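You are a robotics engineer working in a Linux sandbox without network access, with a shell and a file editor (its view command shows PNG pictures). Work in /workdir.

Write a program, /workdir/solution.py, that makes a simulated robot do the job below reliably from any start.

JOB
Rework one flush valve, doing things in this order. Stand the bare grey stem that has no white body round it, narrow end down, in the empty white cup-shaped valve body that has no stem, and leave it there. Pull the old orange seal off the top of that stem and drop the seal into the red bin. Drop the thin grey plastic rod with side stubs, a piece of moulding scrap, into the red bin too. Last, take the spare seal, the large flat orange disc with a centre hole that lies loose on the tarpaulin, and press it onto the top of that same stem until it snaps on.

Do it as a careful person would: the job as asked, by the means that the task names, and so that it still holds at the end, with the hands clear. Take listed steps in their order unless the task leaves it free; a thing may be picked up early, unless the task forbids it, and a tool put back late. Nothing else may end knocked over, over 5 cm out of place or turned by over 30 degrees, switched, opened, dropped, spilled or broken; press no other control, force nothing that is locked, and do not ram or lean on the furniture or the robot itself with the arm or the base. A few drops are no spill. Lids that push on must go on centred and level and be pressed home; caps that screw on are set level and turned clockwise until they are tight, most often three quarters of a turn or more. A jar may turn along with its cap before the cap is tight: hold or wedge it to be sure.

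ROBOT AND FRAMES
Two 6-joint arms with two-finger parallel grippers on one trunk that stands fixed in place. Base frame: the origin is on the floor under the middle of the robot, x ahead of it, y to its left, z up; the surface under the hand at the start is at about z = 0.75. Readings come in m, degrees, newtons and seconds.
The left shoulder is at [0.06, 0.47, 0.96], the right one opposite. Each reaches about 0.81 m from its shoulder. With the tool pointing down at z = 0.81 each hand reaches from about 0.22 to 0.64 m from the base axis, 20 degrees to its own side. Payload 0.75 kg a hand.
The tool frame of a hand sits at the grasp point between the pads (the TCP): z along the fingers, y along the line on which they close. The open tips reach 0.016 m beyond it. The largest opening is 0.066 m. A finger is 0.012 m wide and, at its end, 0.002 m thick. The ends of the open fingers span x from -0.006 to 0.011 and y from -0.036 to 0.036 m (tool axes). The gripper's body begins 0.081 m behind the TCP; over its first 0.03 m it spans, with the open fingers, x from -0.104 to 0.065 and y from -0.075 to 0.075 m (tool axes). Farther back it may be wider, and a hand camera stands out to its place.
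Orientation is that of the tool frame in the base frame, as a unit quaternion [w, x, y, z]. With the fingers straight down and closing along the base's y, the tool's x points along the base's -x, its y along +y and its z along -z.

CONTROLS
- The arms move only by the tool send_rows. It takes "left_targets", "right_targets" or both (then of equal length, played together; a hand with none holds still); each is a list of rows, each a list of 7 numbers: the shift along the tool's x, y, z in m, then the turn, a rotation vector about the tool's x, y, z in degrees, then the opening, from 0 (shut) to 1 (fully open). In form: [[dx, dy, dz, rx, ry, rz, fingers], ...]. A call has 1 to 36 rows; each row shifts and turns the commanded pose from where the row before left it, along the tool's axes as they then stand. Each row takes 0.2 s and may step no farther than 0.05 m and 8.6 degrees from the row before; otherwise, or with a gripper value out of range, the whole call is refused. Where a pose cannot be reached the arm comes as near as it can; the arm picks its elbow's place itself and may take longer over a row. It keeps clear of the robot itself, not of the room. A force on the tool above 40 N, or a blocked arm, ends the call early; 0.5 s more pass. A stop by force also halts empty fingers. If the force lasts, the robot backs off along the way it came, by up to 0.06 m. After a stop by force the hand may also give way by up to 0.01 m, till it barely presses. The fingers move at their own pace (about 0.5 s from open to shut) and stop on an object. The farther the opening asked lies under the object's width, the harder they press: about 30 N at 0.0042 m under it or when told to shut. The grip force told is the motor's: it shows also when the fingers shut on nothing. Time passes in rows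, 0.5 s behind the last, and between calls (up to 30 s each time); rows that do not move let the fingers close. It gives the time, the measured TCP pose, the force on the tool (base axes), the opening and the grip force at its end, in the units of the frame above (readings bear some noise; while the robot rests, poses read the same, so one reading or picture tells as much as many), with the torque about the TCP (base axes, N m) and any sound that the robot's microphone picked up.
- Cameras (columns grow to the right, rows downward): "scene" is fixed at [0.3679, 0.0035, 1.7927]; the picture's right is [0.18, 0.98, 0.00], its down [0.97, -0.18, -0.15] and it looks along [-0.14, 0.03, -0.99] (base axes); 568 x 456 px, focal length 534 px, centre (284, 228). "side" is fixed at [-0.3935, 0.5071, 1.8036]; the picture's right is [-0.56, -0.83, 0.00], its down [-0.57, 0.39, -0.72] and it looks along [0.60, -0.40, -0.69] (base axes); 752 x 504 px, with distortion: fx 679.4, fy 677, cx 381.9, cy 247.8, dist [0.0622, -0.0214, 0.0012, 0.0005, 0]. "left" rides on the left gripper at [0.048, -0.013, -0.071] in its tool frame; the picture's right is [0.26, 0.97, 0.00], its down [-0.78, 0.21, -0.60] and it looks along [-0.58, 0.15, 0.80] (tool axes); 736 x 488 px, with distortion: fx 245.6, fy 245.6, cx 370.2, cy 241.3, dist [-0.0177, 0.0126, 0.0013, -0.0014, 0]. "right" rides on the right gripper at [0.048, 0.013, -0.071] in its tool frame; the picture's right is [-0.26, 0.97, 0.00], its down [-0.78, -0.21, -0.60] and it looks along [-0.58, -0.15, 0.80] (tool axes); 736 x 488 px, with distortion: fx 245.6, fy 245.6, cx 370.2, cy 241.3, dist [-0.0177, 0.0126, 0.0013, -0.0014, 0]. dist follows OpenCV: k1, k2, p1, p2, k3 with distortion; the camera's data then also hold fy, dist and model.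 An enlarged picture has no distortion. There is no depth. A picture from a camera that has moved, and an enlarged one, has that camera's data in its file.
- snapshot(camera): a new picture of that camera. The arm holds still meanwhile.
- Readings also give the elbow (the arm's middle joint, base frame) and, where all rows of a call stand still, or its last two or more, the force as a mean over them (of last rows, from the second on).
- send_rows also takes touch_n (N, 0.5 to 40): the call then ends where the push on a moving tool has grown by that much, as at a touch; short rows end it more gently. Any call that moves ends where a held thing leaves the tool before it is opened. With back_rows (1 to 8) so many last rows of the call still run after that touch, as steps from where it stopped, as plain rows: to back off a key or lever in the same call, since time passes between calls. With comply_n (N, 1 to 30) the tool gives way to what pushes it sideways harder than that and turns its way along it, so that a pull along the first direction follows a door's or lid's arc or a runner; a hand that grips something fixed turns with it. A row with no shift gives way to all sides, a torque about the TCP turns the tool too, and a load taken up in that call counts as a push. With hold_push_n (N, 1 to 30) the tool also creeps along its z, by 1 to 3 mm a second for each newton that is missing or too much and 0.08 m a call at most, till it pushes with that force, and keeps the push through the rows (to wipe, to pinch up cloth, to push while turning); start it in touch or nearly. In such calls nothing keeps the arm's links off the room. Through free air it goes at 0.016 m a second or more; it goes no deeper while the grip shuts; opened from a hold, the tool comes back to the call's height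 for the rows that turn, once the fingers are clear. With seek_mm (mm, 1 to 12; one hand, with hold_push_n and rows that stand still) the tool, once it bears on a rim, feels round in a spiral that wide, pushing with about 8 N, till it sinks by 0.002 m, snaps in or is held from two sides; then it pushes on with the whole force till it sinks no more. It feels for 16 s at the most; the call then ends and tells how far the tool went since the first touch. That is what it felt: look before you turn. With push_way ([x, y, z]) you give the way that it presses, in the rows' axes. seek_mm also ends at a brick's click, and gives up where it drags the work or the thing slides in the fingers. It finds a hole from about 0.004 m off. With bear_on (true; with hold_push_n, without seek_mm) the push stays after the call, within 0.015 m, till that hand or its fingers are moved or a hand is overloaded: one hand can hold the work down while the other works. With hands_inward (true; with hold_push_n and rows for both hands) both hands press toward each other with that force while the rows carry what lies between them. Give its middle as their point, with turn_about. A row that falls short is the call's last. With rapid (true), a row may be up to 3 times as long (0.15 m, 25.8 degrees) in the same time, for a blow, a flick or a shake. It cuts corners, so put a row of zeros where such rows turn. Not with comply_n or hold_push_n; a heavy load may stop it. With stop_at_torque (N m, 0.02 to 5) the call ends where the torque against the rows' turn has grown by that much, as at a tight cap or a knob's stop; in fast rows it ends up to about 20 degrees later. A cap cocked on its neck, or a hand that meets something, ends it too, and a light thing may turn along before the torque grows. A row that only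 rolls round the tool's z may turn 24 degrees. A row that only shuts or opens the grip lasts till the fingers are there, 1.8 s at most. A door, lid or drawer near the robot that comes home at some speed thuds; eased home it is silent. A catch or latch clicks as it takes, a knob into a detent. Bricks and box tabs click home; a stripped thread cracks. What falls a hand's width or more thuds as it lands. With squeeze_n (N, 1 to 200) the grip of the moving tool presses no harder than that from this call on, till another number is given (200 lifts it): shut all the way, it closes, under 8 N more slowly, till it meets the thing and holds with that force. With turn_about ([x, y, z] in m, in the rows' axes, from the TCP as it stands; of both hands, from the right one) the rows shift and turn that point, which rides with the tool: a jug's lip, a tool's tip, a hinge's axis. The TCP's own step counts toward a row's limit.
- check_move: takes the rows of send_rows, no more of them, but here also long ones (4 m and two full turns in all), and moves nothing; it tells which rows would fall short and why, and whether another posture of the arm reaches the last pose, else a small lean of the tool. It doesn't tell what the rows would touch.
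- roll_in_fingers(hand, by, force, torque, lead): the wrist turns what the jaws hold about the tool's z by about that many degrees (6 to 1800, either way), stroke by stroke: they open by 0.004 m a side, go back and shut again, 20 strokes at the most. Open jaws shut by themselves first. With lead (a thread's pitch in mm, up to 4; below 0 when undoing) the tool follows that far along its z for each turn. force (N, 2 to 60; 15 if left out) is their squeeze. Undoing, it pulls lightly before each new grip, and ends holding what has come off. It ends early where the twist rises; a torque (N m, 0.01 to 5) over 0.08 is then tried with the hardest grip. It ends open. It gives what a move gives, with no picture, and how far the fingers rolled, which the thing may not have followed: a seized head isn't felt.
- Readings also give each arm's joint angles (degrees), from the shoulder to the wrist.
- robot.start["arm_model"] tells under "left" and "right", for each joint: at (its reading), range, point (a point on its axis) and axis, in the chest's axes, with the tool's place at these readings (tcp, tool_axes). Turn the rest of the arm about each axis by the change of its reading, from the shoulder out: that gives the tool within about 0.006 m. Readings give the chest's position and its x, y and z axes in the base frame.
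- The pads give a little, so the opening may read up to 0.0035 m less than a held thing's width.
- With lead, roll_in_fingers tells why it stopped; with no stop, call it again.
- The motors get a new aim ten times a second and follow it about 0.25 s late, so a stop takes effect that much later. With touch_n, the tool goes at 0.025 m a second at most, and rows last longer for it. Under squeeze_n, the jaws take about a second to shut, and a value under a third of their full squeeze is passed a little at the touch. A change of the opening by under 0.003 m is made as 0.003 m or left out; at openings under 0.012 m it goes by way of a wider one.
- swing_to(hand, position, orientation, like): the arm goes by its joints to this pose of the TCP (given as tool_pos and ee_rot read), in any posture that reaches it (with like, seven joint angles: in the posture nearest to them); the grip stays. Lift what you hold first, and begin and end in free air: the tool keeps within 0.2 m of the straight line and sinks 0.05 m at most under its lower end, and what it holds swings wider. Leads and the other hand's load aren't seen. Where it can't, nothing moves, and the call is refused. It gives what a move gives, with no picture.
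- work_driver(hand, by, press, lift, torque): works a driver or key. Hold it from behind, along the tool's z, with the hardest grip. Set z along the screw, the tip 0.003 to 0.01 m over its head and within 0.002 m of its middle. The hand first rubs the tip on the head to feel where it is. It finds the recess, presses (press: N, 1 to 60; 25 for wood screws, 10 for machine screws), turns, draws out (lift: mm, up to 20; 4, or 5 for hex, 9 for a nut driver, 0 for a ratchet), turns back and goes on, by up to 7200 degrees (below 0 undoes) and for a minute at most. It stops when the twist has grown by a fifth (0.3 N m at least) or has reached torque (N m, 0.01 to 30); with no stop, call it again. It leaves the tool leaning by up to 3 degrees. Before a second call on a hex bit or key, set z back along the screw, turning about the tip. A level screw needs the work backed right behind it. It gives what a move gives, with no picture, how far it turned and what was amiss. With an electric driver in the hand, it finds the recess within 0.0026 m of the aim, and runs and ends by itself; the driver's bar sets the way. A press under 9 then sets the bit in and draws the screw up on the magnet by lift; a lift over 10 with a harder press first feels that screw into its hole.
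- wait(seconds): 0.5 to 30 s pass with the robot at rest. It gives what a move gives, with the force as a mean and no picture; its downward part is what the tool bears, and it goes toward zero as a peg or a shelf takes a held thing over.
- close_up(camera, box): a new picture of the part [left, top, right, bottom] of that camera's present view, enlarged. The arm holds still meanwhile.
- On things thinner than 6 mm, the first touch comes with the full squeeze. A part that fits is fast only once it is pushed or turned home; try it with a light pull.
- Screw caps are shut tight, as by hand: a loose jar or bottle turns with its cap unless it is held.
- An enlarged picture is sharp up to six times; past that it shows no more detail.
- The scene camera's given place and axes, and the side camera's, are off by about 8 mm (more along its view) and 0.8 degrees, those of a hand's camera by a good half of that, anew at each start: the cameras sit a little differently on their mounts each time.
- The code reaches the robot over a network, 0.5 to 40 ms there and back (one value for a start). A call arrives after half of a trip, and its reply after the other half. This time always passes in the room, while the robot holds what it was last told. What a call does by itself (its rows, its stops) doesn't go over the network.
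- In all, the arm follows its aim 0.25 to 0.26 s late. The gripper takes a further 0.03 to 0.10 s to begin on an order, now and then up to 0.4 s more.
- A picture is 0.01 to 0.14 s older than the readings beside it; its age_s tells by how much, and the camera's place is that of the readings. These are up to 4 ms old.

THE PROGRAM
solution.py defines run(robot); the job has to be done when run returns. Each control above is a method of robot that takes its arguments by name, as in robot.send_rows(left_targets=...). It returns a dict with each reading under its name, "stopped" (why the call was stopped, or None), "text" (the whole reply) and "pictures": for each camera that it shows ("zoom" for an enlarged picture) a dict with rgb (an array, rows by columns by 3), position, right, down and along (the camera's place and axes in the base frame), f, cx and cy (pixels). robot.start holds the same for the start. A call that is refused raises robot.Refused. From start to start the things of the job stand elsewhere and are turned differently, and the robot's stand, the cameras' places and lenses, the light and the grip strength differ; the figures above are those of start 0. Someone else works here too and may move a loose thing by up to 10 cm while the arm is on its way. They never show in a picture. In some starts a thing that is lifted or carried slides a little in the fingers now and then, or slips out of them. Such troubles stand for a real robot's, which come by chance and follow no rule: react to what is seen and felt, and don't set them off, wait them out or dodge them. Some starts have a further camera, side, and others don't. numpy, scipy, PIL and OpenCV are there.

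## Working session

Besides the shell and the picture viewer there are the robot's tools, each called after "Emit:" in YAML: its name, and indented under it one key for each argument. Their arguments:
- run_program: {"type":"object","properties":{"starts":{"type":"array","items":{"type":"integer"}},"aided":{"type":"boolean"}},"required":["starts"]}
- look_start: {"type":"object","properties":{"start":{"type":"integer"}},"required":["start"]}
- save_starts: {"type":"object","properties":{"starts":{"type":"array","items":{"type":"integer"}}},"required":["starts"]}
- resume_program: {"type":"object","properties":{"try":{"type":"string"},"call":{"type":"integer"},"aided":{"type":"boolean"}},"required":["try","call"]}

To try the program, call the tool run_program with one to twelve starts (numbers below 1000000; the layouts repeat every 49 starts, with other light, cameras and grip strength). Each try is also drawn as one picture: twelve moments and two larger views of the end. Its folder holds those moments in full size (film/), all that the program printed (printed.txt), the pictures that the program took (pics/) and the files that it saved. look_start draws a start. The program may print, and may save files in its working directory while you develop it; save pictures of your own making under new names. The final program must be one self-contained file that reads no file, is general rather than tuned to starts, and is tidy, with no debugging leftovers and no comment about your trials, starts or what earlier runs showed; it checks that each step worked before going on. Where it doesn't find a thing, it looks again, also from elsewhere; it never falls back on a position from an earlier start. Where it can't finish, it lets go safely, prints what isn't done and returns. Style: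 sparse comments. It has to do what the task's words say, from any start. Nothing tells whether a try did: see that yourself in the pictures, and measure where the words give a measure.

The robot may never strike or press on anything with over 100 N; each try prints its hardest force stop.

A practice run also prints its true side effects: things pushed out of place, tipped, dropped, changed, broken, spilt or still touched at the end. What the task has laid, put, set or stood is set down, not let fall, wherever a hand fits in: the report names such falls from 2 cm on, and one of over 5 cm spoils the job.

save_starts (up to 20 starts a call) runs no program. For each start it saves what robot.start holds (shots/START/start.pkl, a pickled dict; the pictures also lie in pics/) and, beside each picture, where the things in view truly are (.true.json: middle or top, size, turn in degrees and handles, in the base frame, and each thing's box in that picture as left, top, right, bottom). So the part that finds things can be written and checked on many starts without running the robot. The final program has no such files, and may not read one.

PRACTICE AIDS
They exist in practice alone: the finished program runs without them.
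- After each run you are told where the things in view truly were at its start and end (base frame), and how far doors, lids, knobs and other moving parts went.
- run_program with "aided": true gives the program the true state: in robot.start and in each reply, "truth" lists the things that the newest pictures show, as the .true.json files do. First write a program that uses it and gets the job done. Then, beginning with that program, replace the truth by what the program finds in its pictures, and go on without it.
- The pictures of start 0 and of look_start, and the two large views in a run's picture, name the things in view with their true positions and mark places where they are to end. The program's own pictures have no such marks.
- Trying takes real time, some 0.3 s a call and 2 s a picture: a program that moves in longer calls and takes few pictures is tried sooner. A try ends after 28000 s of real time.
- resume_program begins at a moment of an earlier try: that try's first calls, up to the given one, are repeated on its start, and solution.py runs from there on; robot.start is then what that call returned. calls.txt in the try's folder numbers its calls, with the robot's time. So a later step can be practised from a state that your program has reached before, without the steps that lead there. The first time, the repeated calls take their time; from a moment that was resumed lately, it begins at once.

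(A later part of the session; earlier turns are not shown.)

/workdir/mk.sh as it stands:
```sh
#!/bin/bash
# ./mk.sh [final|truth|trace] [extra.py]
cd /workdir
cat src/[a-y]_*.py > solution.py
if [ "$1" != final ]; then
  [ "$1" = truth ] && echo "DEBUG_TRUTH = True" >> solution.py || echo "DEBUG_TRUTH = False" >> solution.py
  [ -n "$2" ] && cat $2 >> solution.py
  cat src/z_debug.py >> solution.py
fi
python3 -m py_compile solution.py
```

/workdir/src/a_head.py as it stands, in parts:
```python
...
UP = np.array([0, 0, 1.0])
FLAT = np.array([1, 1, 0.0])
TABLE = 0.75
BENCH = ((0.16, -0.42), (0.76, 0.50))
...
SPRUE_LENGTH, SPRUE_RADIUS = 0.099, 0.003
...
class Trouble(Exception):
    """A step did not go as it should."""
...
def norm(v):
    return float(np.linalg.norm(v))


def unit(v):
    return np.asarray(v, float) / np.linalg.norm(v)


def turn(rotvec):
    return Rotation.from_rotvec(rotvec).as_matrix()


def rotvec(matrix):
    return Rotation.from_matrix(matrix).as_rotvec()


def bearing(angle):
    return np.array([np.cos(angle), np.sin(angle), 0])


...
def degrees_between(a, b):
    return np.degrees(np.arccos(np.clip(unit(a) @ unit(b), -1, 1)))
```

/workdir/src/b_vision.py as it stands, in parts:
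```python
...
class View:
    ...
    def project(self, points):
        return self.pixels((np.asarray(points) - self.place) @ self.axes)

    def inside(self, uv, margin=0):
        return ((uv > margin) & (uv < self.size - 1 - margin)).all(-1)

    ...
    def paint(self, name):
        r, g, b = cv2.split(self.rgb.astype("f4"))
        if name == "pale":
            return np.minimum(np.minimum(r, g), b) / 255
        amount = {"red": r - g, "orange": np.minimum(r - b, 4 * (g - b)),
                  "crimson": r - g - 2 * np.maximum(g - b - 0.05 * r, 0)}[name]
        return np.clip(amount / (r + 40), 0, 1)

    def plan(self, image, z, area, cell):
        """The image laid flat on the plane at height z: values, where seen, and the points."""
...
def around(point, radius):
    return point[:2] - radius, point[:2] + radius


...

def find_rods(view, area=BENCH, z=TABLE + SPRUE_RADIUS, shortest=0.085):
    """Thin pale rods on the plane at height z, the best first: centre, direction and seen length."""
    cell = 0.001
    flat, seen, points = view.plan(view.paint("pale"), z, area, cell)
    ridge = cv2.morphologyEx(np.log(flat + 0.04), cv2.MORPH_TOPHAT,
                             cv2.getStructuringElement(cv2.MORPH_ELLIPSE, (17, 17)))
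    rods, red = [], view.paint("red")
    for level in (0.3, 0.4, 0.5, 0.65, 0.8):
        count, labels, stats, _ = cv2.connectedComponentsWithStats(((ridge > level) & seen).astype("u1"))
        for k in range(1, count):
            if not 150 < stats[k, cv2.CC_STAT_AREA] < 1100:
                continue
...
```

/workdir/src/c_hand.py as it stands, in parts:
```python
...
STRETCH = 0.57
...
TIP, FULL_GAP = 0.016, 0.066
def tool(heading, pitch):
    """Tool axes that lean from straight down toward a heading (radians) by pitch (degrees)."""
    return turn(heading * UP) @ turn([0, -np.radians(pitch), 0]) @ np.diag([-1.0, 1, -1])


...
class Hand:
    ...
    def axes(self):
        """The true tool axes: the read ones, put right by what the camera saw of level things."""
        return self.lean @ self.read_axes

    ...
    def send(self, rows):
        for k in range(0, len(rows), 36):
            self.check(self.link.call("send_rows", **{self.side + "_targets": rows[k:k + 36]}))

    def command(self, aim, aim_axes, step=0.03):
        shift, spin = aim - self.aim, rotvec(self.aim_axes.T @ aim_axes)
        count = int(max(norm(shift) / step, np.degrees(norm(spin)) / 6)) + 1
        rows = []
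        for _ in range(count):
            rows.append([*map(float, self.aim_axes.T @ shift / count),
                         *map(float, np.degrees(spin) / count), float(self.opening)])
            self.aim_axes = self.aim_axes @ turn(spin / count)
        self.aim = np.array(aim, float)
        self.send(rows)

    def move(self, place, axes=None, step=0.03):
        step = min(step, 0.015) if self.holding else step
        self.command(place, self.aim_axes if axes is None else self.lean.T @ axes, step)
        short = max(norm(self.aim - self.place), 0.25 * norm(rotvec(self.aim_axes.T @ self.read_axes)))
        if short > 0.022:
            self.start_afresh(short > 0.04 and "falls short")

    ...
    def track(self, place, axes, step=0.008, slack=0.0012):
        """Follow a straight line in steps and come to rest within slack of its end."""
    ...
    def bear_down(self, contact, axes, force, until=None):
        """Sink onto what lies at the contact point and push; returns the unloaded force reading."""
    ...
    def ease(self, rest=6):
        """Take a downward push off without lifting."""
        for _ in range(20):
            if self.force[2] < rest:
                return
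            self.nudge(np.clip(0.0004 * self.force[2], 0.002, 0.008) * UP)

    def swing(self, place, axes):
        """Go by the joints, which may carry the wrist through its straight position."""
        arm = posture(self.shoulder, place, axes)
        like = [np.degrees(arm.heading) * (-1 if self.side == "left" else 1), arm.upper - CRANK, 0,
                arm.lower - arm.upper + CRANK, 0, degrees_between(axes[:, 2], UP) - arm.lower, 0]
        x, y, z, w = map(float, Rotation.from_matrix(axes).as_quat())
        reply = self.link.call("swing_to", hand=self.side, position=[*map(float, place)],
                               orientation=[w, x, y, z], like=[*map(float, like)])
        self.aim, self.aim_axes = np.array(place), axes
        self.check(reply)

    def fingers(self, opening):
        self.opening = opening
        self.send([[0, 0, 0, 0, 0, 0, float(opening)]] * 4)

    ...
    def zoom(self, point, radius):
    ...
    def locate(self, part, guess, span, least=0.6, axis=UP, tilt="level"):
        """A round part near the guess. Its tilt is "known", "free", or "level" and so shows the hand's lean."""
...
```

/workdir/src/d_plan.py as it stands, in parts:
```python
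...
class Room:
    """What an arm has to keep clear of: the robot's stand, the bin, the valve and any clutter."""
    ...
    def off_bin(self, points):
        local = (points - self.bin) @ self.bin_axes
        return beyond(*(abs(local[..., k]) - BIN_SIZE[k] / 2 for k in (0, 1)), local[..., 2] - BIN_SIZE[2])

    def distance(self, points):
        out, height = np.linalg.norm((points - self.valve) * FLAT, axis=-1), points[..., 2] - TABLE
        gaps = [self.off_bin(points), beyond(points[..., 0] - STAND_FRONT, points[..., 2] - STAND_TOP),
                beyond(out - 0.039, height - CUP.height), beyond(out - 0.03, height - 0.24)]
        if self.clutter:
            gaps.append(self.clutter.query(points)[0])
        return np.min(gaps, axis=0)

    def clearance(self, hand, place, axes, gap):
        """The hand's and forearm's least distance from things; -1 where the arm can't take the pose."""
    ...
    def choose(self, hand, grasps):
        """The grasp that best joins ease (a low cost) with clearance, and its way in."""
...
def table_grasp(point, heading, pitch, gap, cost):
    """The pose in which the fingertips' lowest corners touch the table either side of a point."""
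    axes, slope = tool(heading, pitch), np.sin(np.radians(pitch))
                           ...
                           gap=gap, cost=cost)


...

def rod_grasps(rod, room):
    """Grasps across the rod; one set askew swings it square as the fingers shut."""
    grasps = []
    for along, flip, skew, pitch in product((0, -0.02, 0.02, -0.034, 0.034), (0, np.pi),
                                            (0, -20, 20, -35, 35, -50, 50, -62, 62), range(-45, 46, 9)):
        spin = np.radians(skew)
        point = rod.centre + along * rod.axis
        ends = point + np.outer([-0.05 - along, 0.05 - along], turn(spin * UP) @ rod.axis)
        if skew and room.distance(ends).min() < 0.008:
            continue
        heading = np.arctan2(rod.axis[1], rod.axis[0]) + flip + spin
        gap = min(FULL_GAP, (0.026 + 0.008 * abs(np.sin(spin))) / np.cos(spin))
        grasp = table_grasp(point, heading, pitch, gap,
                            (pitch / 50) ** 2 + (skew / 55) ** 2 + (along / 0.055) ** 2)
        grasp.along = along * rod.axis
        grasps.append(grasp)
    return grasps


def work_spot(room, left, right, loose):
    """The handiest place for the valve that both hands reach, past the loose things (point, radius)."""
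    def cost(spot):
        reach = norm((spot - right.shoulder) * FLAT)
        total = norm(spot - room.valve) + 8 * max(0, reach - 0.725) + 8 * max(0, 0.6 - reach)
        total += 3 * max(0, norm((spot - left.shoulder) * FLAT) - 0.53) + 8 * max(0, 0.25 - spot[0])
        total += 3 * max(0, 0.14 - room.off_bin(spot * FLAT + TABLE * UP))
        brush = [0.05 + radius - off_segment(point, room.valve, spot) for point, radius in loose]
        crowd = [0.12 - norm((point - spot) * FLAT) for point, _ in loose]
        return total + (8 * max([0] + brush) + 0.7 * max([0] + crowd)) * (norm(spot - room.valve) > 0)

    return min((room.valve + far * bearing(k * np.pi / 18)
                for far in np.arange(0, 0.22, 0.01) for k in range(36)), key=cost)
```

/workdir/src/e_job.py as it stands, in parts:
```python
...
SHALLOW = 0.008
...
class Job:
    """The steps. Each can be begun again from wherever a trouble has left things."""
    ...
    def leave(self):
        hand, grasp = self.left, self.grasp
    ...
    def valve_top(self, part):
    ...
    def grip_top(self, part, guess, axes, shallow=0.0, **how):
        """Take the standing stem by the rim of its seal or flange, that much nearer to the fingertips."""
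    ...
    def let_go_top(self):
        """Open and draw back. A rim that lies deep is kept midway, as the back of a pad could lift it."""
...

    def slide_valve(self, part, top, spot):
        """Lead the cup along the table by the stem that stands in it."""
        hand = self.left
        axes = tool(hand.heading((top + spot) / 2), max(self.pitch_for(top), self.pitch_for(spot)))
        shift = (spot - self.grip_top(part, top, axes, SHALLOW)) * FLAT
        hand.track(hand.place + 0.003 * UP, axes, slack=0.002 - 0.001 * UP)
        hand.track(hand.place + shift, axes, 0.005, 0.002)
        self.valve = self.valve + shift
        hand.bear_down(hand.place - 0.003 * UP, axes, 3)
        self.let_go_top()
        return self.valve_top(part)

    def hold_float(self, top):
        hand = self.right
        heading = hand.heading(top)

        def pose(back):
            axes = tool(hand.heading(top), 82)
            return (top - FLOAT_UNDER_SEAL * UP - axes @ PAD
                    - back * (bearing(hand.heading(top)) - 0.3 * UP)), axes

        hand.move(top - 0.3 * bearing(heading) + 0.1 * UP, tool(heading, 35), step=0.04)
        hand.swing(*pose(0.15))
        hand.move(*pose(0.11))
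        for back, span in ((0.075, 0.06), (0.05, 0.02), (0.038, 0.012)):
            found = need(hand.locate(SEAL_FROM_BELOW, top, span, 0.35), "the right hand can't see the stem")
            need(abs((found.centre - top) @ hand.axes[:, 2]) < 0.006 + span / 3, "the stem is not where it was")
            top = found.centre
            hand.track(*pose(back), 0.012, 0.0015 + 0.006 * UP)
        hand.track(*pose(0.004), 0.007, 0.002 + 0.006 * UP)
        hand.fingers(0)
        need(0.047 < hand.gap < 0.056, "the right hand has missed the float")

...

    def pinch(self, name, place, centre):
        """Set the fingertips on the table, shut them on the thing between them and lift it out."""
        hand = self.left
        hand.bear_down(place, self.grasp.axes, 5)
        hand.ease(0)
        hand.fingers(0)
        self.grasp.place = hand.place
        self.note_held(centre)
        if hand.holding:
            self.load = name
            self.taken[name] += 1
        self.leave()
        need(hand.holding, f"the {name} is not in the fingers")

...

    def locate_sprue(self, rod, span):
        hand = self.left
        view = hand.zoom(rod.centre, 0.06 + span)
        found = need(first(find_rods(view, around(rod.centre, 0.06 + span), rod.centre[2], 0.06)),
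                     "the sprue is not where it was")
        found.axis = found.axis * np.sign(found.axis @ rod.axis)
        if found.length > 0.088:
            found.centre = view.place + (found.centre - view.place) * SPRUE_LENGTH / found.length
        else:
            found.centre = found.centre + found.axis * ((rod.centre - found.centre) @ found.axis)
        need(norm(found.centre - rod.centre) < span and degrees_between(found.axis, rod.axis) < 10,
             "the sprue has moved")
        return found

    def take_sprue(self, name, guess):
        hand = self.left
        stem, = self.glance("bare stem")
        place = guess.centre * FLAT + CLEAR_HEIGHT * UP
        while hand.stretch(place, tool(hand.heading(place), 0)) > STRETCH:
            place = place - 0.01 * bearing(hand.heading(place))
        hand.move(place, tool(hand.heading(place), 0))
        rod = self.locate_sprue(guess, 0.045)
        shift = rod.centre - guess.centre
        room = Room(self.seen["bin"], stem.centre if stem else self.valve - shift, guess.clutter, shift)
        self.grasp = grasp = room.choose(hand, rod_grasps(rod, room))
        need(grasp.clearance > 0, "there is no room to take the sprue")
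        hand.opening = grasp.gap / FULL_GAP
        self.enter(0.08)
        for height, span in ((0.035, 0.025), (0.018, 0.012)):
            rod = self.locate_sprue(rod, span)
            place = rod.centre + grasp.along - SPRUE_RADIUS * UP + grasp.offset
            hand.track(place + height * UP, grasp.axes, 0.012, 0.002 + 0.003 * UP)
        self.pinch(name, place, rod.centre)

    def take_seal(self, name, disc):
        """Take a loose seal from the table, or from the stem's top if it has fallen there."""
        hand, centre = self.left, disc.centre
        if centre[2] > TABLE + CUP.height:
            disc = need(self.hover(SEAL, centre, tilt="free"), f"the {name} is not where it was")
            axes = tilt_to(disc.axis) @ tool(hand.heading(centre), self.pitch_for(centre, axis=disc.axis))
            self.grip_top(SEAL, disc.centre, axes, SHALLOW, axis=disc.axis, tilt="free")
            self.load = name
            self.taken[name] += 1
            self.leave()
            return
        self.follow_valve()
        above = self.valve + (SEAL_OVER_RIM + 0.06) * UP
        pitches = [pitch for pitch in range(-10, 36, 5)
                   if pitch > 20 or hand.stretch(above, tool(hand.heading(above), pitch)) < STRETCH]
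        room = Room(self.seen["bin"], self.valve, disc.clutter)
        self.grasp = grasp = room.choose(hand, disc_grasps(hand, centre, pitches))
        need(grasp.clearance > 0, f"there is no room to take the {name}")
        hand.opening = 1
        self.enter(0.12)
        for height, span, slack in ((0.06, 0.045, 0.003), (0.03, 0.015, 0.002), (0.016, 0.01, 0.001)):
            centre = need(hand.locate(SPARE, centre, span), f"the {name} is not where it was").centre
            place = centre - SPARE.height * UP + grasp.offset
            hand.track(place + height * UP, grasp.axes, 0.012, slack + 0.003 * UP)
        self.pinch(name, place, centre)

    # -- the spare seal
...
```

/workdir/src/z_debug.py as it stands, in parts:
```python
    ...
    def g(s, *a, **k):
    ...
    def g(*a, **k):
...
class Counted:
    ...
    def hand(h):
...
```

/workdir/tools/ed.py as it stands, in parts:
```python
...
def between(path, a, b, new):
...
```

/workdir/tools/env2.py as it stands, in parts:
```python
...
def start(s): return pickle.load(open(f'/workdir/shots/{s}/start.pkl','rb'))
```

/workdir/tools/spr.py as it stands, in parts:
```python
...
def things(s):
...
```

```bash
cd /workdir && cat > tools/t_plan4.py <<'E'
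from tools.env2 import *
import time
class Rb: pass
def mk(s):
    r=Rb(); r.start=start(s); return Job(r)
for s in (range(49) if len(sys.argv)<2 else map(int,sys.argv[1:])):
    T=things(s); j=mk(s); h=j.left
    c=np.array(T['plastic sprue']['centre']); ax=bearing(np.radians(T['plastic sprue']['yaw']))
    b=SimpleNamespace(centre=np.r_[T['reject bin']['centre'][:2],TABLE],yaw=0.)
    v=np.r_[T['take-apart flush valve']['centre'][:2],TABLE+.118]
    room=Room(b,v); rod=SimpleNamespace(centre=c,axis=ax)
    t=time.time(); g=room.choose(h,rod_grasps(h,rod,room))
    skew=90-degrees_between(g.axes[:,1],ax); pitch=degrees_between(g.axes[:,2],-UP)*np.sign(g.axes[:,2]@bearing(g.heading))
    if g.cost>0.35 or g.clearance<0.02: print(s,c[:2],int(T['plastic sprue']['yaw']),f'bin {room.off_bin(c)*1e3:.0f} cup {norm((c-v)*FLAT)*1e3:.0f} | skew {skew:.0f} pitch {pitch:.0f} along {g.along@ax*1e3:.0f} clear {g.clearance*1e3:.0f} cost {g.cost:.2f} worth {g.worth:.2f} {time.time()-t:.1f}s')
E
python3 - <<'E'
from tools.ed import *
between(P, '''def rod_grasps(rod, room):''', '''def work_spot(''', '''def rod_grasps(hand, rod, room):
    """Grasps across the rod with the rod in view; one set askew swings it square as the fingers shut."""
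    grasps, line = [], rod.centre + np.linspace(-0.05, 0.05, 11)[:, None] * rod.axis
    for along, flip, skew, pitch in product((0, -0.02, 0.02, -0.034, 0.034), (0, np.pi),
                                            (0, -20, 20, -35, 35, -50, 50, -62, 62), range(-45, 46, 9)):
        spin = np.radians(skew)
        point = rod.centre + along * rod.axis
        if skew and room.distance(point + (line - point) @ turn(spin * UP).T).min() < 0.008:
            continue
        heading = np.arctan2(rod.axis[1], rod.axis[0]) + flip + spin
        gap = min(FULL_GAP, (0.026 + 0.008 * abs(np.sin(spin))) / np.cos(spin))
        cost = (pitch / 50) ** 2 + (skew / 55) ** 2 + (along / 0.055) ** 2 + abs(skew * pitch) / 1200
        grasp = table_grasp(point, heading, pitch, gap, cost)
        grasp.along = along * rod.axis
        view = hand.view(hand.picture, grasp.place + 0.08 * UP, grasp.axes)
        if view.inside(view.project(line)).mean() > 0.6:
            grasps.append(grasp)
    return grasps


''')
sub(J,'rod_grasps(rod, room)','rod_grasps(hand, rod, room)')
E
python3 tools/t_plan4.py 2>&1 | tail -30
```

```text
0 [0.235 0.135] 142 bin 125 cup 177 | skew 0 pitch -9 along 0 clear 11 cost 0.03 worth 0.39 0.3s
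2 [0.288 0.199] 179 bin 189 cup 94 | skew 0 pitch -9 along 20 clear 12 cost 0.16 worth 0.33 0.4s
3 [0.252 0.022] -112 bin 62 cup 221 | skew -0 pitch -9 along -20 clear 14 cost 0.16 worth 0.38 0.4s
5 [0.311 0.034] 177 bin 24 cup 239 | skew 0 pitch 0 along 0 clear -41 cost 0.00 worth -4.64 0.3s
9 [0.237 0.098] -73 bin 138 cup 166 | skew 0 pitch 0 along 0 clear 9 cost 0.00 worth 0.36 0.4s
10 [0.341 0.186] 13 bin 176 cup 103 | skew 0 pitch 27 along -20 clear 29 cost 0.42 worth 0.75 0.4s
12 [0.264 0.009] 133 bin 99 cup 211 | skew -20 pitch 0 along 0 clear 20 cost 0.13 worth 0.65 0.4s
13 [0.237 0.094] -14 bin 84 cup 209 | skew -20 pitch -18 along -34 clear 12 cost 0.94 worth -0.44 0.4s
14 [0.259 0.163] 50 bin 153 cup 140 | skew -35 pitch 0 along 0 clear 26 cost 0.40 worth 0.64 0.4s
15 [0.328 0.126] 7 bin 166 cup 97 | skew 0 pitch 27 along -20 clear 20 cost 0.42 worth 0.36 0.4s
19 [0.357 0.024] 172 bin 64 cup 196 | skew -35 pitch 27 along 0 clear 11 cost 1.48 worth -1.06 0.4s
20 [0.378 0.019] -91 bin 109 cup 153 | skew -20 pitch 9 along -20 clear 27 cost 0.45 worth 0.62 0.4s
22 [0.363 0.154] -84 bin 144 cup 117 | skew -20 pitch 0 along 0 clear 20 cost 0.13 worth 0.66 0.4s
25 [0.234 0.07 ] 121 bin 110 cup 190 | skew -35 pitch 0 along 0 clear 9 cost 0.40 worth -0.06 0.4s
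27 [0.3   0.031] 150 bin 74 cup 241 | skew -20 pitch 0 along 34 clear 31 cost 0.51 worth 0.69 0.5s
34 [0.256 0.123] -89 bin 163 cup 135 | skew 0 pitch 0 along 0 clear 9 cost 0.00 worth 0.36 0.4s
36 [0.357 0.139] 170 bin 179 cup 81 | skew 20 pitch 36 along 34 clear 16 cost 1.63 worth -1.00 0.4s
40 [0.316 0.036] 27 bin 76 cup 187 | skew 0 pitch -18 along 20 clear 15 cost 0.26 worth 0.33 0.5s
41 [0.297 0.023] 140 bin 63 cup 204 | skew -0 pitch 18 along 20 clear 10 cost 0.26 worth 0.16 0.4s
42 [0.339 0.13 ] -143 bin 170 cup 91 | skew -0 pitch 27 along 34 clear 27 cost 0.67 worth 0.42 0.4s
44 [0.312 0.066] -172 bin 56 cup 208 | skew 35 pitch -27 along -20 clear 9 cost 1.62 worth -1.25 0.4s
45 [0.304 0.07 ] 123 bin 60 cup 205 | skew -0 pitch 18 along 20 clear 13 cost 0.26 worth 0.25 0.5s
48 [0.371 0.004] 164 bin 44 cup 217 | skew -50 pitch 27 along -20 clear 11 cost 2.38 worth -1.95 0.3s
```

```bash
cd /workdir && python3 - <<'E'
from tools.ed import *
between(H, '''    def command(self, aim, aim_axes, step=0.03):''', '''    def move(self''', '''    def command(self, aim, aim_axes, step=0.03):
        """Go straight to an aim. The tool turns the short way as seen from the arm, which swings round too."""
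        shift, sweep = aim - self.aim, (self.heading(aim) - self.heading(self.aim)) * UP
        start, spin = self.aim_axes, rotvec(self.aim_axes.T @ turn(-sweep) @ aim_axes)
        count = int(max(norm(shift) / step, np.degrees(norm(start.T @ sweep + spin)) / 6,
                        np.degrees(norm(sweep) + norm(spin)) / 8)) + 1
        rows = []
        for share in np.arange(1, count + 1) / count:
            before, self.aim_axes = self.aim_axes, turn(share * sweep) @ start @ turn(share * spin)
            rows.append([*map(float, before.T @ shift / count),
                         *map(float, np.degrees(rotvec(before.T @ self.aim_axes))), float(self.opening)])
        self.aim = np.array(aim, float)
        self.send(rows)

''')
sub(V, '''def find_rods(view, area=BENCH, z=TABLE + SPRUE_RADIUS, shortest=0.085):
    """Thin pale rods on the plane at height z, the best first: centre, direction and seen length."""
    cell = 0.001
    flat, seen, points = view.plan(view.paint("pale"), z, area, cell)''', '''def find_rods(view, area, shortest=0.085):
    """Thin pale rods on the table, the best first: centre, direction and seen length."""
    cell = 0.001
    flat, seen, points = view.plan(view.paint("pale"), TABLE + SPRUE_RADIUS, area, cell)''')
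between(J, '''    def locate_sprue(self, rod, span):''', '''    def take_sprue(''', '''    def locate_sprue(self, rod, span):
        for found in find_rods(self.left.zoom(rod.centre, 0.06 + span), around(rod.centre, 0.06 + span), 0.04):
            found.axis = found.axis * np.sign(found.axis @ rod.axis)
            unseen = max(0, SPRUE_LENGTH - found.length) / 2
            found.centre += found.axis * np.clip((rod.centre - found.centre) @ found.axis, -unseen, unseen)
            if norm(found.centre - rod.centre) < span and degrees_between(found.axis, rod.axis) < 10:
                return found
        raise Trouble("the sprue is not where it was")

''')
between(P, '''def rod_grasps(hand, rod, room):''', '''def work_spot(''', '''def rod_grasps(hand, rod, room):
    """Ways to take a rod: across it, askew so that it swings square, or by first raking it into the open."""
    options, line = [], rod.centre + np.linspace(-0.05, 0.05, 11)[:, None] * rod.axis
    for along, flip, skew, pitch in product((0, -0.02, 0.02, -0.034, 0.034), (0, np.pi),
                                            (0, -20, 20, -35, 35, -50, 50, -90, 90), range(-45, 46, 9)):
        spin, point, rake = np.radians(skew), rod.centre + along * rod.axis, None
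        heading = np.arctan2(rod.axis[1], rod.axis[0]) + flip + spin
        cost = (pitch / 50) ** 2 + (along / 0.055) ** 2
        if abs(skew) < 90:
            gap = min(FULL_GAP, (0.026 + 0.008 * abs(np.sin(spin))) / np.cos(spin))
            cost += (skew / 55) ** 2 + abs(skew * pitch) / 1200
            free = not skew or room.distance(point + (line - point) @ turn(spin * UP).T).min() > 0.008
        else:
            point, gap, cost = point + 0.011 * bearing(heading), 0.045, cost + 1.2
            rake = -0.06 * bearing(heading)
            free = abs(along) < 0.03 and room.distance(line + rake).min() > room.distance(line).min() + 0.02
        grasp = table_grasp(point, heading, pitch, gap, cost)
        grasp.from_rod, grasp.rake = grasp.place - rod.centre, rake
        view = hand.view(hand.picture, grasp.place + 0.08 * UP, grasp.axes)
        if free and view.inside(view.project(line)).mean() > 0.6:
            if rake is None or room.clearance(hand, grasp.place + rake, grasp.axes, gap) > 0.01:
                options.append(grasp)
    return options


''')
between(J, '''        for height, span in ((0.035, 0.025), (0.018, 0.012)):
            rod = self.locate_sprue''', '''    def take_seal(''', '''        for height, span in ((0.035, 0.025), (0.018, 0.012)):
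            rod = self.locate_sprue(rod, span)
            place = rod.centre + grasp.from_rod
            hand.track(place + height * UP, grasp.axes, 0.012, 0.0015 + 0.003 * UP)
        hand.touch_down(place, grasp.axes)
        if grasp.rake is not None:
            hand.track(hand.place + grasp.rake, grasp.axes, 0.005, 0.005)
            self.leave()
            raise Trouble("the sprue had to be raked into the open first")
        self.pinch(name, rod.centre)

''')
sub(J, '''    def pinch(self, name, place, centre):
        """Set the fingertips on the table, shut them on the thing between them and lift it out."""
        hand = self.left
        hand.bear_down(place, self.grasp.axes, 5)
        hand.ease(0)
        hand.fingers(0)
''', '''    def pinch(self, name, centre):
        """Shut the fingers on the thing between them and lift it out."""
        hand = self.left
        hand.fingers(0)
''')
sub(J, '''        self.pinch(name, place, centre)
''', '''        hand.touch_down(place, grasp.axes)
        self.pinch(name, centre)
''')
sub(H, '''    def swing(self, place, axes):''', '''    def touch_down(self, contact, axes):
        self.bear_down(contact, axes, 5)
        self.ease(0)

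    def swing(self, place, axes):''')
between(J, '''    def slide_valve(self, part, top, spot):''', '''    def hold_float(''', '''    def slide_valve(self, part, top, spot):
        """Lead the cup along the table by its stem, gripped along the way so that it can't swing."""
        hand, way = self.left, unit((spot - top) * FLAT)

        def awkwardness(swivel, pitch):
            axes = tool(hand.heading((top + spot) / 2) + np.radians(swivel), pitch)
            stretch = max(hand.stretch(end + 0.02 * UP - back * axes[:, 2], axes)
                          for end, back in ((top, 0.07), (top, 0), (spot, 0.03), (spot, 0)))
            across = norm(np.cross(axes[:, 1], way))
            return 50 * max(0, stretch - STRETCH) + across ** 2 + abs(pitch - 10) / 100 + abs(swivel) / 500, axes

        axes = min((awkwardness(*pose) for pose in product(range(-90, 91, 10), range(0, 50, 5))),
                   key=lambda option: option[0])[1]
        shift = (spot - self.grip_top(part, top, axes, SHALLOW)) * FLAT
        hand.track(hand.place + 0.003 * UP, axes, slack=0.002 - 0.001 * UP)
        hand.track(hand.place + shift, axes, 0.005, 0.002)
        held = hand.locate(part, hand.place + hand.axes @ self.held.offset, 0.006, 0.5, tilt="free")
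        if held and degrees_between(held.axis, UP) > 6:
            lag = part.height * held.axis * FLAT
            hand.track(hand.place - lag, axes, 0.005, 0.002)
            shift -= lag
        self.valve = self.valve + shift
        hand.bear_down(hand.place - 0.003 * UP, axes, 3)
        self.let_go_top()
        return self.valve_top(part)

''')
sub('/workdir/tools/t_plan4.py','along {g.along@ax*1e3:.0f}','rake {g.rake}')
E
python3 tools/t_plan4.py 2>&1 | tail -30
```

```text
0 [0.235 0.135] 142 bin 125 cup 177 | skew 0 pitch -9 rake None clear 11 cost 0.03 worth 0.39 0.3s
2 [0.288 0.199] 179 bin 189 cup 94 | skew 0 pitch -9 rake None clear 12 cost 0.16 worth 0.33 0.3s
3 [0.252 0.022] -112 bin 62 cup 221 | skew -0 pitch -9 rake None clear 14 cost 0.16 worth 0.38 0.3s
5 [0.311 0.034] 177 bin 24 cup 239 | skew -90 pitch 27 rake [ 0.0031  0.0599 -0.    ] clear 2 cost 1.49 worth -4.41 0.3s
9 [0.237 0.098] -73 bin 138 cup 166 | skew 0 pitch 0 rake None clear 9 cost 0.00 worth 0.36 0.3s
10 [0.341 0.186] 13 bin 176 cup 103 | skew 0 pitch 27 rake None clear 29 cost 0.42 worth 0.75 0.4s
12 [0.264 0.009] 133 bin 99 cup 211 | skew -20 pitch 0 rake None clear 20 cost 0.13 worth 0.65 0.3s
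13 [0.237 0.094] -14 bin 84 cup 209 | skew -20 pitch -18 rake None clear 12 cost 0.94 worth -0.44 0.3s
14 [0.259 0.163] 50 bin 153 cup 140 | skew -35 pitch 0 rake None clear 26 cost 0.40 worth 0.64 0.3s
15 [0.328 0.126] 7 bin 166 cup 97 | skew 0 pitch 27 rake None clear 20 cost 0.42 worth 0.36 0.3s
19 [0.357 0.024] 172 bin 64 cup 196 | skew -35 pitch 27 rake None clear 11 cost 1.48 worth -1.06 0.3s
20 [0.378 0.019] -91 bin 109 cup 153 | skew -20 pitch 9 rake None clear 27 cost 0.45 worth 0.62 0.3s
22 [0.363 0.154] -84 bin 144 cup 117 | skew -20 pitch 0 rake None clear 20 cost 0.13 worth 0.66 0.4s
25 [0.234 0.07 ] 121 bin 110 cup 190 | skew -35 pitch 0 rake None clear 9 cost 0.40 worth -0.06 0.3s
27 [0.3   0.031] 150 bin 74 cup 241 | skew -20 pitch 0 rake None clear 31 cost 0.51 worth 0.69 0.3s
34 [0.256 0.123] -89 bin 163 cup 135 | skew 0 pitch 0 rake None clear 9 cost 0.00 worth 0.36 0.3s
36 [0.357 0.139] 170 bin 179 cup 81 | skew 20 pitch 36 rake None clear 16 cost 1.63 worth -1.00 0.3s
40 [0.316 0.036] 27 bin 76 cup 187 | skew 0 pitch -18 rake None clear 15 cost 0.26 worth 0.33 0.4s
41 [0.297 0.023] 140 bin 63 cup 204 | skew -0 pitch 18 rake None clear 10 cost 0.26 worth 0.16 0.3s
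42 [0.339 0.13 ] -143 bin 170 cup 91 | skew -0 pitch 27 rake None clear 27 cost 0.67 worth 0.42 0.3s
44 [0.312 0.066] -172 bin 56 cup 208 | skew 35 pitch -27 rake None clear 9 cost 1.62 worth -1.25 0.4s
45 [0.304 0.07 ] 123 bin 60 cup 205 | skew -0 pitch 18 rake None clear 13 cost 0.26 worth 0.25 0.4s
48 [0.371 0.004] 164 bin 44 cup 217 | skew -50 pitch 27 rake None clear 11 cost 2.38 worth -1.95 0.3s
```

```bash
cd /workdir && cat > /tmp/t.py <<'E'
from tools.env2 import *
class Rb: pass
for s in (5,19,44,48,36):
    T=things(s); r=Rb(); r.start=start(s); h=Job(r).left
    c=np.array(T['plastic sprue']['centre']); ax=bearing(np.radians(T['plastic sprue']['yaw']))
    b=SimpleNamespace(centre=np.r_[T['reject bin']['centre'][:2],TABLE],yaw=0.)
    v=np.r_[T['take-apart flush valve']['centre'][:2],TABLE+.118]
    room=Room(b,v); rod=SimpleNamespace(centre=c,axis=ax)
    line=c+np.linspace(-.05,.05,11)[:,None]*ax
    for sg in (1,-1):
        hd=np.arctan2(ax[1],ax[0])+sg*np.pi/2
        gain=room.distance(line-.06*bearing(hd)).min()-room.distance(line).min()
        if gain<0: continue
        print(s,'gain',round(gain,3),end=': ')
        for p in range(0,46,9):
            g=table_grasp(c+.011*bearing(hd),hd,p,.045,0)
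            vw=h.view(h.picture,g.place+.08*UP,g.axes)
            print(p,f'{room.clearance(h,g.place,g.axes,.045)*1e3:.0f}/{room.clearance(h,g.place-.06*bearing(hd),g.axes,.045)*1e3:.0f}/{vw.inside(vw.project(line)).mean():.1f}',end='  ')
        print()
E
PYTHONPATH=. python3 /tmp/t.py
```

```text
Traceback (most recent call last):
  File "/tmp/t.py", line 1, in <module>
    from tools.env2 import *
  File "/workdir/tools/env2.py", line 3, in <module>
    for _f in sorted(glob.glob('/workdir/src/[a-y]_*.py')): exec(open(_f).read())
                                                            ~~~~^^^^^^^^^^^^^^^^^
  File "<string>", line 6, in <module>
ModuleNotFoundError: No module named 'cv2'
```

```bash
cd /workdir && python3 - < /tmp/t.py
```

```text
5 gain 0.06: 0 -27/-19/1.0  9 -16/-4/1.0  18 -2/13/1.0  27 2/25/1.0  36 4/-1000/0.9  45 -1000/-1000/0.5  
19 gain 0.037: 0 -19/-5/1.0  9 -5/10/1.0  18 5/-6/1.0  27 9/-34/1.0  36 -16/-52/0.9  45 -1000/-1000/0.5  
44 gain 0.025: 0 -19/-13/1.0  9 -9/2/1.0  18 5/26/1.0  27 -1000/-1000/1.0  36 -1000/-1000/0.9  45 -1000/-1000/0.6  
48 gain 0.059: 0 -19/-19/1.0  9 -9/-2/1.0  18 -2/3/1.0  27 11/-21/1.0  36 -13/-37/0.9  45 -34/-34/0.5  
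36 gain 0.06: 0 -27/-17/1.0  9 -27/-2/1.0  18 -27/18/1.0  27 -19/-1000/1.0  36 -1000/-1000/0.9  45 -1000/-1000/0.5  
```

```bash
cd /workdir && ./mk.sh trace && python3 tools/names.py
```

```text
undefined {'RESUME'}
unused {'__getattr__'}
attrs? set()
```

Emit:
run_program:
  starts: [1083,1097,1126,1080,1093,1087,1103,1091]

```text
start 1083: the program ran to its end; ended at 435 s after 515 calls; force stops 0; side effects: none; picture: runs/043_start1083/film.png
truly, at the start (base frame, m): pull-out valve stem middle [0.43, 0.13, 0.869], turned -90.0 degrees; take-apart flush valve middle [0.35, 0.27, 0.809], turned -90.0 degrees; orange seal middle [0.43, 0.13, 0.985], turned -90.0 degrees; reject bin middle [0.32, -0.12, 0.812], turned 0.0 degrees; plastic sprue middle [0.311, 0.034, 0.753], turned 177.0 degrees; rubber washer middle [0.507, -0.086, 0.778], turned 122.0 degrees; rubber washer middle [0.527, -0.063, 0.79], turned 25.0 degrees; rubber washer middle [0.514, -0.092, 0.778], turned 87.0 degrees; rubber washer middle [0.538, -0.054, 0.789], turned 144.0 degrees; rubber washer middle [0.521, -0.102, 0.779], turned 82.0 degrees; rubber washer middle [0.527, -0.11, 0.779], turned -179.0 degrees; rubber washer middle [0.536, -0.123, 0.778], turned -121.0 degrees; rubber washer middle [0.589, -0.084, 0.806], turned -51.0 degrees; rubber washer middle [0.548, -0.133, 0.776], turned -64.0 degrees; rubber washer middle [0.562, -0.089, 0.774], turned -118.0 degrees; rubber washer middle [0.577, -0.1, 0.771], turned -98.0 degrees
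truly, at the end (base frame, m): pull-out valve stem middle [0.347, 0.279, 0.869], turned -81.0 degrees; take-apart flush valve middle [0.347, 0.278, 0.809], turned -92.0 degrees; orange seal middle [0.288, -0.08, 0.756], turned -103.0 degrees; reject bin middle [0.32, -0.12, 0.813], turned 0.0 degrees; plastic sprue middle [0.281, -0.068, 0.761], turned 110.0 degrees; spare seal middle [0.347, 0.279, 0.985], turned -127.0 degrees; finished flush valve middle [0.428, 0.677, 0.809], turned -170.0 degrees; valve stem middle [0.423, 0.671, 0.807], slid to 0.0015 (shut 0.0, open -0.032)
truly, parts that move: valve stem slides from 0 (shut) to -32 (open) mm: 1.5 at the start, 0.4 to 1.5 on the way, 1.5 at the end
Trouble: the sprue had to be raked into the open first.
Done.
Done.

start 1097: the program ran to its end; ended at 374 s after 428 calls; force stops 0; side effects: none; picture: runs/043_start1097/film.png
truly, at the start (base frame, m): pull-out valve stem middle [0.43, 0.08, 0.869], turned -90.0 degrees; take-apart flush valve middle [0.35, 0.22, 0.809], turned -90.0 degrees; orange seal middle [0.43, 0.08, 0.985], turned -90.0 degrees; reject bin middle [0.32, -0.17, 0.812], turned 0.0 degrees; plastic sprue middle [0.357, 0.024, 0.753], turned 172.0 degrees; rubber washer middle [0.527, -0.113, 0.79], turned 25.0 degrees; rubber washer middle [0.507, -0.136, 0.778], turned 122.0 degrees; spare seal middle [0.5, 0.2, 0.752], turned -90.0 degrees; rubber washer middle [0.514, -0.142, 0.778], turned 87.0 degrees; rubber washer middle [0.538, -0.104, 0.789], turned 144.0 degrees; rubber washer middle [0.521, -0.152, 0.779], turned 82.0 degrees; rubber washer middle [0.527, -0.16, 0.779], turned -179.0 degrees; rubber washer middle [0.536, -0.173, 0.778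], turned -121.0 degrees; rubber washer middle [0.589, -0.134, 0.806], turned -51.0 degrees; rubber washer middle [0.562, -0.139, 0.774], turned -118.0 degrees; rubber washer middle [0.548, -0.183, 0.776], turned -64.0 degrees
truly, at the end (base frame, m): pull-out valve stem middle [0.354, 0.225, 0.869], turned -83.0 degrees; take-apart flush valve middle [0.355, 0.225, 0.809], turned -94.0 degrees; orange seal middle [0.308, -0.14, 0.756], turned -107.0 degrees; reject bin middle [0.32, -0.17, 0.812], turned 0.0 degrees; plastic sprue middle [0.355, -0.256, 0.757], turned -35.0 degrees; spare seal middle [0.354, 0.225, 0.985], turned -145.0 degrees; finished flush valve middle [0.428, 0.627, 0.809], turned -170.0 degrees; valve stem middle [0.423, 0.621, 0.807], slid to 0.0015 (shut 0.0, open -0.032); rubber washer middle [0.43, 0.744, 0.87], turned -111.0 degrees; valve base middle [0.433, 0.743, 0.872], turned -111.0 degrees; valve base middle [0.547, -0.347, 0.784], turned 131.0 degrees; valve base middle [0.482, 0.698, 0.837], turned -170.0 degrees
truly, parts that move: valve stem slides from 0 (shut) to -32 (open) mm: 1.5 at the start, 0.4 to 1.5 on the way, 1.5 at the end
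Done.
Done.

start 1126: the program ran to its end; ended at 381 s after 453 calls; force stops 0; side effects: none; picture: runs/043_start1126/film.png
truly, at the start (base frame, m): pull-out valve stem middle [0.43, 0.08, 0.869], turned -90.0 degrees; take-apart flush valve middle [0.35, 0.22, 0.809], turned -90.0 degrees; orange seal middle [0.43, 0.08, 0.985], turned -90.0 degrees; reject bin middle [0.32, -0.17, 0.812], turned 0.0 degrees; plastic sprue middle [0.371, 0.004, 0.753], turned 164.0 degrees; spare seal middle [0.5, 0.2, 0.752], turned -90.0 degrees; rubber washer middle [0.527, -0.113, 0.79], turned 25.0 degrees; rubber washer middle [0.507, -0.136, 0.778], turned 122.0 degrees; rubber washer middle [0.538, -0.105, 0.789], turned 144.0 degrees; rubber washer middle [0.514, -0.142, 0.778], turned 87.0 degrees; rubber washer middle [0.521, -0.152, 0.779], turned 82.0 degrees; rubber washer middle [0.527, -0.161, 0.779], turned -179.0 degrees; rubber washer middle [0.536, -0.173, 0.778], turned -121.0 degrees; rubber washer middle [0.589, -0.134, 0.806], turned -51.0 degrees; rubber washer middle [0.562, -0.139, 0.774], turned -118.0 degrees; rubber washer middle [0.548, -0.183, 0.776], turned -64.0 degrees
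truly, at the end (base frame, m): pull-out valve stem middle [0.352, 0.226, 0.869], turned -83.0 degrees; take-apart flush valve middle [0.352, 0.225, 0.809], turned -94.0 degrees; orange seal middle [0.308, -0.131, 0.756], turned -108.0 degrees; reject bin middle [0.32, -0.17, 0.812], turned 0.0 degrees; plastic sprue middle [0.305, -0.092, 0.76], turned 119.0 degrees; spare seal middle [0.352, 0.226, 0.985], turned -135.0 degrees; finished flush valve middle [0.428, 0.627, 0.809], turned -170.0 degrees; valve stem middle [0.423, 0.621, 0.807], slid to 0.0015 (shut 0.0, open -0.032); rubber washer middle [0.43, 0.744, 0.87], turned -111.0 degrees; valve base middle [0.433, 0.742, 0.872], turned -111.0 degrees; valve base middle [0.547, -0.347, 0.784], turned 131.0 degrees; valve base middle [0.482, 0.697, 0.837], turned -170.0 degrees; rubber washer middle [0.48, 0.694, 0.836], turned -170.0 degrees
truly, parts that move: valve stem slides from 0 (shut) to -32 (open) mm: 1.5 at the start, 0.4 to 1.5 on the way, 1.5 at the end
Done.
Done.

start 1080: the program ran to its end; ended at 412 s after 478 calls; force stops 0; side effects: none; picture: runs/043_start1080/film.png
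truly, at the start (base frame, m): pull-out valve stem middle [0.43, 0.13, 0.869], turned -90.0 degrees; take-apart flush valve middle [0.35, 0.27, 0.809], turned -90.0 degrees; orange seal middle [0.43, 0.13, 0.985], turned -90.0 degrees; reject bin middle [0.32, -0.12, 0.812], turned 0.0 degrees; plastic sprue middle [0.288, 0.199, 0.753], turned 179.0 degrees; spare seal middle [0.5, 0.25, 0.752], turned -90.0 degrees
truly, at the end (base frame, m): pull-out valve stem middle [0.351, 0.274, 0.869], turned -80.0 degrees; take-apart flush valve middle [0.35, 0.275, 0.809], turned -91.0 degrees; orange seal middle [0.306, -0.093, 0.756], turned -106.0 degrees; reject bin middle [0.32, -0.12, 0.813], turned 0.0 degrees; plastic sprue middle [0.301, -0.081, 0.761], turned 114.0 degrees; spare seal middle [0.351, 0.274, 0.985], turned -156.0 degrees; finished flush valve middle [0.428, 0.677, 0.809], turned -170.0 degrees; valve stem middle [0.423, 0.671, 0.807], slid to 0.0015 (shut 0.0, open -0.032)
truly, parts that move: valve stem slides from 0 (shut) to -32 (open) mm: 1.5 at the start, 0.4 to 1.5 on the way, 1.5 at the end
Done.
Done.

start 1093: the program ran to its end; ended at 554 s after 722 calls; force stops 0; side effects: none; picture: runs/043_start1093/film.png
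truly, at the start (base frame, m): pull-out valve stem middle [0.43, 0.08, 0.869], turned -90.0 degrees; take-apart flush valve middle [0.35, 0.22, 0.809], turned -90.0 degrees; orange seal middle [0.43, 0.08, 0.985], turned -90.0 degrees; reject bin middle [0.32, -0.17, 0.812], turned 0.0 degrees; plastic sprue middle [0.328, 0.126, 0.753], turned 7.0 degrees; rubber washer middle [0.507, -0.136, 0.778], turned 122.0 degrees; rubber washer middle [0.527, -0.113, 0.79], turned 25.0 degrees; spare seal middle [0.5, 0.2, 0.752], turned -90.0 degrees; rubber washer middle [0.514, -0.142, 0.778], turned 87.0 degrees; rubber washer middle [0.538, -0.104, 0.789], turned 144.0 degrees; rubber washer middle [0.521, -0.152, 0.779], turned 82.0 degrees; rubber washer middle [0.527, -0.16, 0.779], turned -179.0 degrees; rubber washer middle [0.536, -0.173, 0.778], turned -121.0 degrees; rubber washer middle [0.589, -0.134, 0.806], turned -51.0 degrees; rubber washer middle [0.548, -0.183, 0.776], turned -64.0 degrees; rubber washer middle [0.562, -0.139, 0.774], turned -118.0 degrees
truly, at the end (base frame, m): pull-out valve stem middle [0.35, 0.224, 0.869], turned -87.0 degrees; take-apart flush valve middle [0.35, 0.225, 0.809], turned -96.0 degrees; orange seal middle [0.304, -0.138, 0.756], turned -107.0 degrees; reject bin middle [0.32, -0.17, 0.812], turned 0.0 degrees; plastic sprue middle [0.292, -0.127, 0.761], turned -72.0 degrees; spare seal middle [0.35, 0.224, 0.985], turned -144.0 degrees; finished flush valve middle [0.428, 0.627, 0.809], turned -170.0 degrees; valve stem middle [0.423, 0.621, 0.807], slid to 0.0015 (shut 0.0, open -0.032); rubber washer middle [0.43, 0.744, 0.87], turned -111.0 degrees; valve base middle [0.433, 0.743, 0.872], turned -111.0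 degrees; valve base middle [0.482, 0.698, 0.837], turned -170.0 degrees; valve base middle [0.547, -0.347, 0.784], turned 131.0 degrees
truly, parts that move: valve stem slides from 0 (shut) to -32 (open) mm: 1.5 at the start, 0.4 to 1.5 on the way, 1.5 at the end
Trouble: the spare seal does not snap on.
Done.
Done.

start 1087: the program ran to its end; ended at 350 s after 425 calls; force stops 0; side effects: none; picture: runs/043_start1087/film.png
truly, at the start (base frame, m): pull-out valve stem middle [0.43, 0.08, 0.869], turned -90.0 degrees; take-apart flush valve middle [0.35, 0.22, 0.809], turned -90.0 degrees; orange seal middle [0.43, 0.08, 0.985], turned -90.0 degrees; reject bin middle [0.32, -0.17, 0.812], turned 0.0 degrees; plastic sprue middle [0.237, 0.098, 0.753], turned -73.0 degrees; spare seal middle [0.5, 0.2, 0.752], turned -90.0 degrees; rubber washer middle [0.527, -0.113, 0.79], turned 25.0 degrees; rubber washer middle [0.507, -0.136, 0.778], turned 122.0 degrees; finished flush valve middle [0.428, 0.627, 0.809], turned -170.0 degrees; valve stem middle [0.423, 0.621, 0.807], slid to 0.0015 (shut 0.0, open -0.032); rubber washer middle [0.538, -0.105, 0.789], turned 144.0 degrees; rubber washer middle [0.514, -0.142, 0.778], turned 87.0 degrees; rubber washer middle [0.521, -0.152, 0.779], turned 82.0 degrees; torn rubber washer middle [0.622, 0.487, 0.786], turned 17.0 degrees; valve base middle [0.622, 0.484, 0.785], turned 17.0 degrees; rubber washer middle [0.527, -0.161, 0.779], turned -179.0 degrees
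truly, at the end (base frame, m): pull-out valve stem middle [0.345, 0.208, 0.869], turned -83.0 degrees; take-apart flush valve middle [0.345, 0.207, 0.809], turned -95.0 degrees; orange seal middle [0.293, -0.133, 0.756], turned -110.0 degrees; reject bin middle [0.32, -0.17, 0.812], turned 0.0 degrees; plastic sprue middle [0.328, -0.197, 0.759], turned -59.0 degrees; spare seal middle [0.345, 0.208, 0.985], turned -115.0 degrees; finished flush valve middle [0.428, 0.627, 0.809], turned -170.0 degrees; valve stem middle [0.423, 0.621, 0.807], slid to 0.0015 (shut 0.0, open -0.032); rubber washer middle [0.43, 0.744, 0.87], turned -111.0 degrees; valve base middle [0.433, 0.742, 0.872], turned -111.0 degrees; valve base middle [0.482, 0.697, 0.837], turned -170.0 degrees; rubber washer middle [0.48, 0.694, 0.836], turned -170.0 degrees; valve base middle [0.547, -0.347, 0.784], turned 131.0 degrees
truly, parts that move: valve stem slides from 0 (shut) to -32 (open) mm: 1.5 at the start, 0.4 to 1.5 on the way, 1.5 at the end
Done.
Done.

start 1103: the program ran to its end; ended at 378 s after 447 calls; force stops 0; side effects: none; picture: runs/043_start1103/film.png
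truly, at the start (base frame, m): pull-out valve stem middle [0.43, 0.08, 0.869], turned -90.0 degrees; take-apart flush valve middle [0.35, 0.22, 0.809], turned -90.0 degrees; orange seal middle [0.43, 0.08, 0.985], turned -90.0 degrees; reject bin middle [0.32, -0.17, 0.812], turned 0.0 degrees; plastic sprue middle [0.234, 0.07, 0.753], turned 121.0 degrees; spare seal middle [0.5, 0.2, 0.752], turned -90.0 degrees; rubber washer middle [0.527, -0.113, 0.79], turned 25.0 degrees; rubber washer middle [0.507, -0.136, 0.778], turned 122.0 degrees; rubber washer middle [0.538, -0.104, 0.789], turned 144.0 degrees; rubber washer middle [0.514, -0.142, 0.778], turned 87.0 degrees; rubber washer middle [0.521, -0.152, 0.779], turned 82.0 degrees; rubber washer middle [0.527, -0.16, 0.779], turned -179.0 degrees; rubber washer middle [0.536, -0.173, 0.778], turned -121.0 degrees; rubber washer middle [0.589, -0.134, 0.806], turned -51.0 degrees; rubber washer middle [0.562, -0.139, 0.774], turned -118.0 degrees; rubber washer middle [0.548, -0.183, 0.776], turned -64.0 degrees
truly, at the end (base frame, m): pull-out valve stem middle [0.344, 0.209, 0.869], turned -87.0 degrees; take-apart flush valve middle [0.344, 0.209, 0.809], turned -94.0 degrees; orange seal middle [0.321, -0.116, 0.756], turned -110.0 degrees; reject bin middle [0.32, -0.17, 0.813], turned 0.0 degrees; plastic sprue middle [0.332, -0.114, 0.761], turned 112.0 degrees; spare seal middle [0.344, 0.209, 0.985], turned -100.0 degrees; finished flush valve middle [0.428, 0.627, 0.809], turned -170.0 degrees; valve stem middle [0.423, 0.621, 0.807], slid to 0.0015 (shut 0.0, open -0.032); rubber washer middle [0.43, 0.744, 0.87], turned -111.0 degrees; valve base middle [0.433, 0.743, 0.872], turned -111.0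 degrees; valve base middle [0.482, 0.698, 0.837], turned -170.0 degrees; valve base middle [0.547, -0.347, 0.784], turned 131.0 degrees
truly, parts that move: valve stem slides from 0 (shut) to -32 (open) mm: 1.5 at the start, 0.4 to 1.5 on the way, 1.5 at the end
Trouble: the peg is not seen under the seal.
Done.
Done.

start 1091: the program ran to its end; ended at 395 s after 459 calls; force stops 0; side effects: none; picture: runs/043_start1091/film.png
truly, at the start (base frame, m): pull-out valve stem middle [0.43, 0.13, 0.869], turned -90.0 degrees; take-apart flush valve middle [0.35, 0.27, 0.809], turned -90.0 degrees; orange seal middle [0.43, 0.13, 0.985], turned -90.0 degrees; reject bin middle [0.32, -0.12, 0.812], turned 0.0 degrees; plastic sprue middle [0.237, 0.094, 0.753], turned -14.0 degrees; rubber washer middle [0.507, -0.086, 0.778], turned 122.0 degrees; rubber washer middle [0.527, -0.063, 0.79], turned 25.0 degrees; spare seal middle [0.5, 0.25, 0.752], turned -90.0 degrees; rubber washer middle [0.514, -0.092, 0.778], turned 87.0 degrees; rubber washer middle [0.538, -0.054, 0.789], turned 144.0 degrees; rubber washer middle [0.521, -0.102, 0.779], turned 82.0 degrees; rubber washer middle [0.527, -0.11, 0.779], turned -179.0 degrees; rubber washer middle [0.536, -0.123, 0.778], turned -121.0 degrees; rubber washer middle [0.589, -0.084, 0.806], turned -51.0 degrees; rubber washer middle [0.548, -0.133, 0.776], turned -64.0 degrees; rubber washer middle [0.562, -0.089, 0.774], turned -118.0 degrees
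truly, at the end (base frame, m): pull-out valve stem middle [0.353, 0.274, 0.869], turned -80.0 degrees; take-apart flush valve middle [0.353, 0.274, 0.809], turned -91.0 degrees; orange seal middle [0.298, -0.092, 0.756], turned -103.0 degrees; reject bin middle [0.32, -0.12, 0.812], turned 0.0 degrees; plastic sprue middle [0.324, -0.071, 0.757], turned 130.0 degrees; spare seal middle [0.353, 0.274, 0.985], turned -110.0 degrees; finished flush valve middle [0.428, 0.677, 0.809], turned -170.0 degrees; valve stem middle [0.423, 0.671, 0.807], slid to 0.0015 (shut 0.0, open -0.032)
truly, parts that move: valve stem slides from 0 (shut) to -32 (open) mm: 1.5 at the start, 0.4 to 1.5 on the way, 1.5 at the end
Done.
Done.
```

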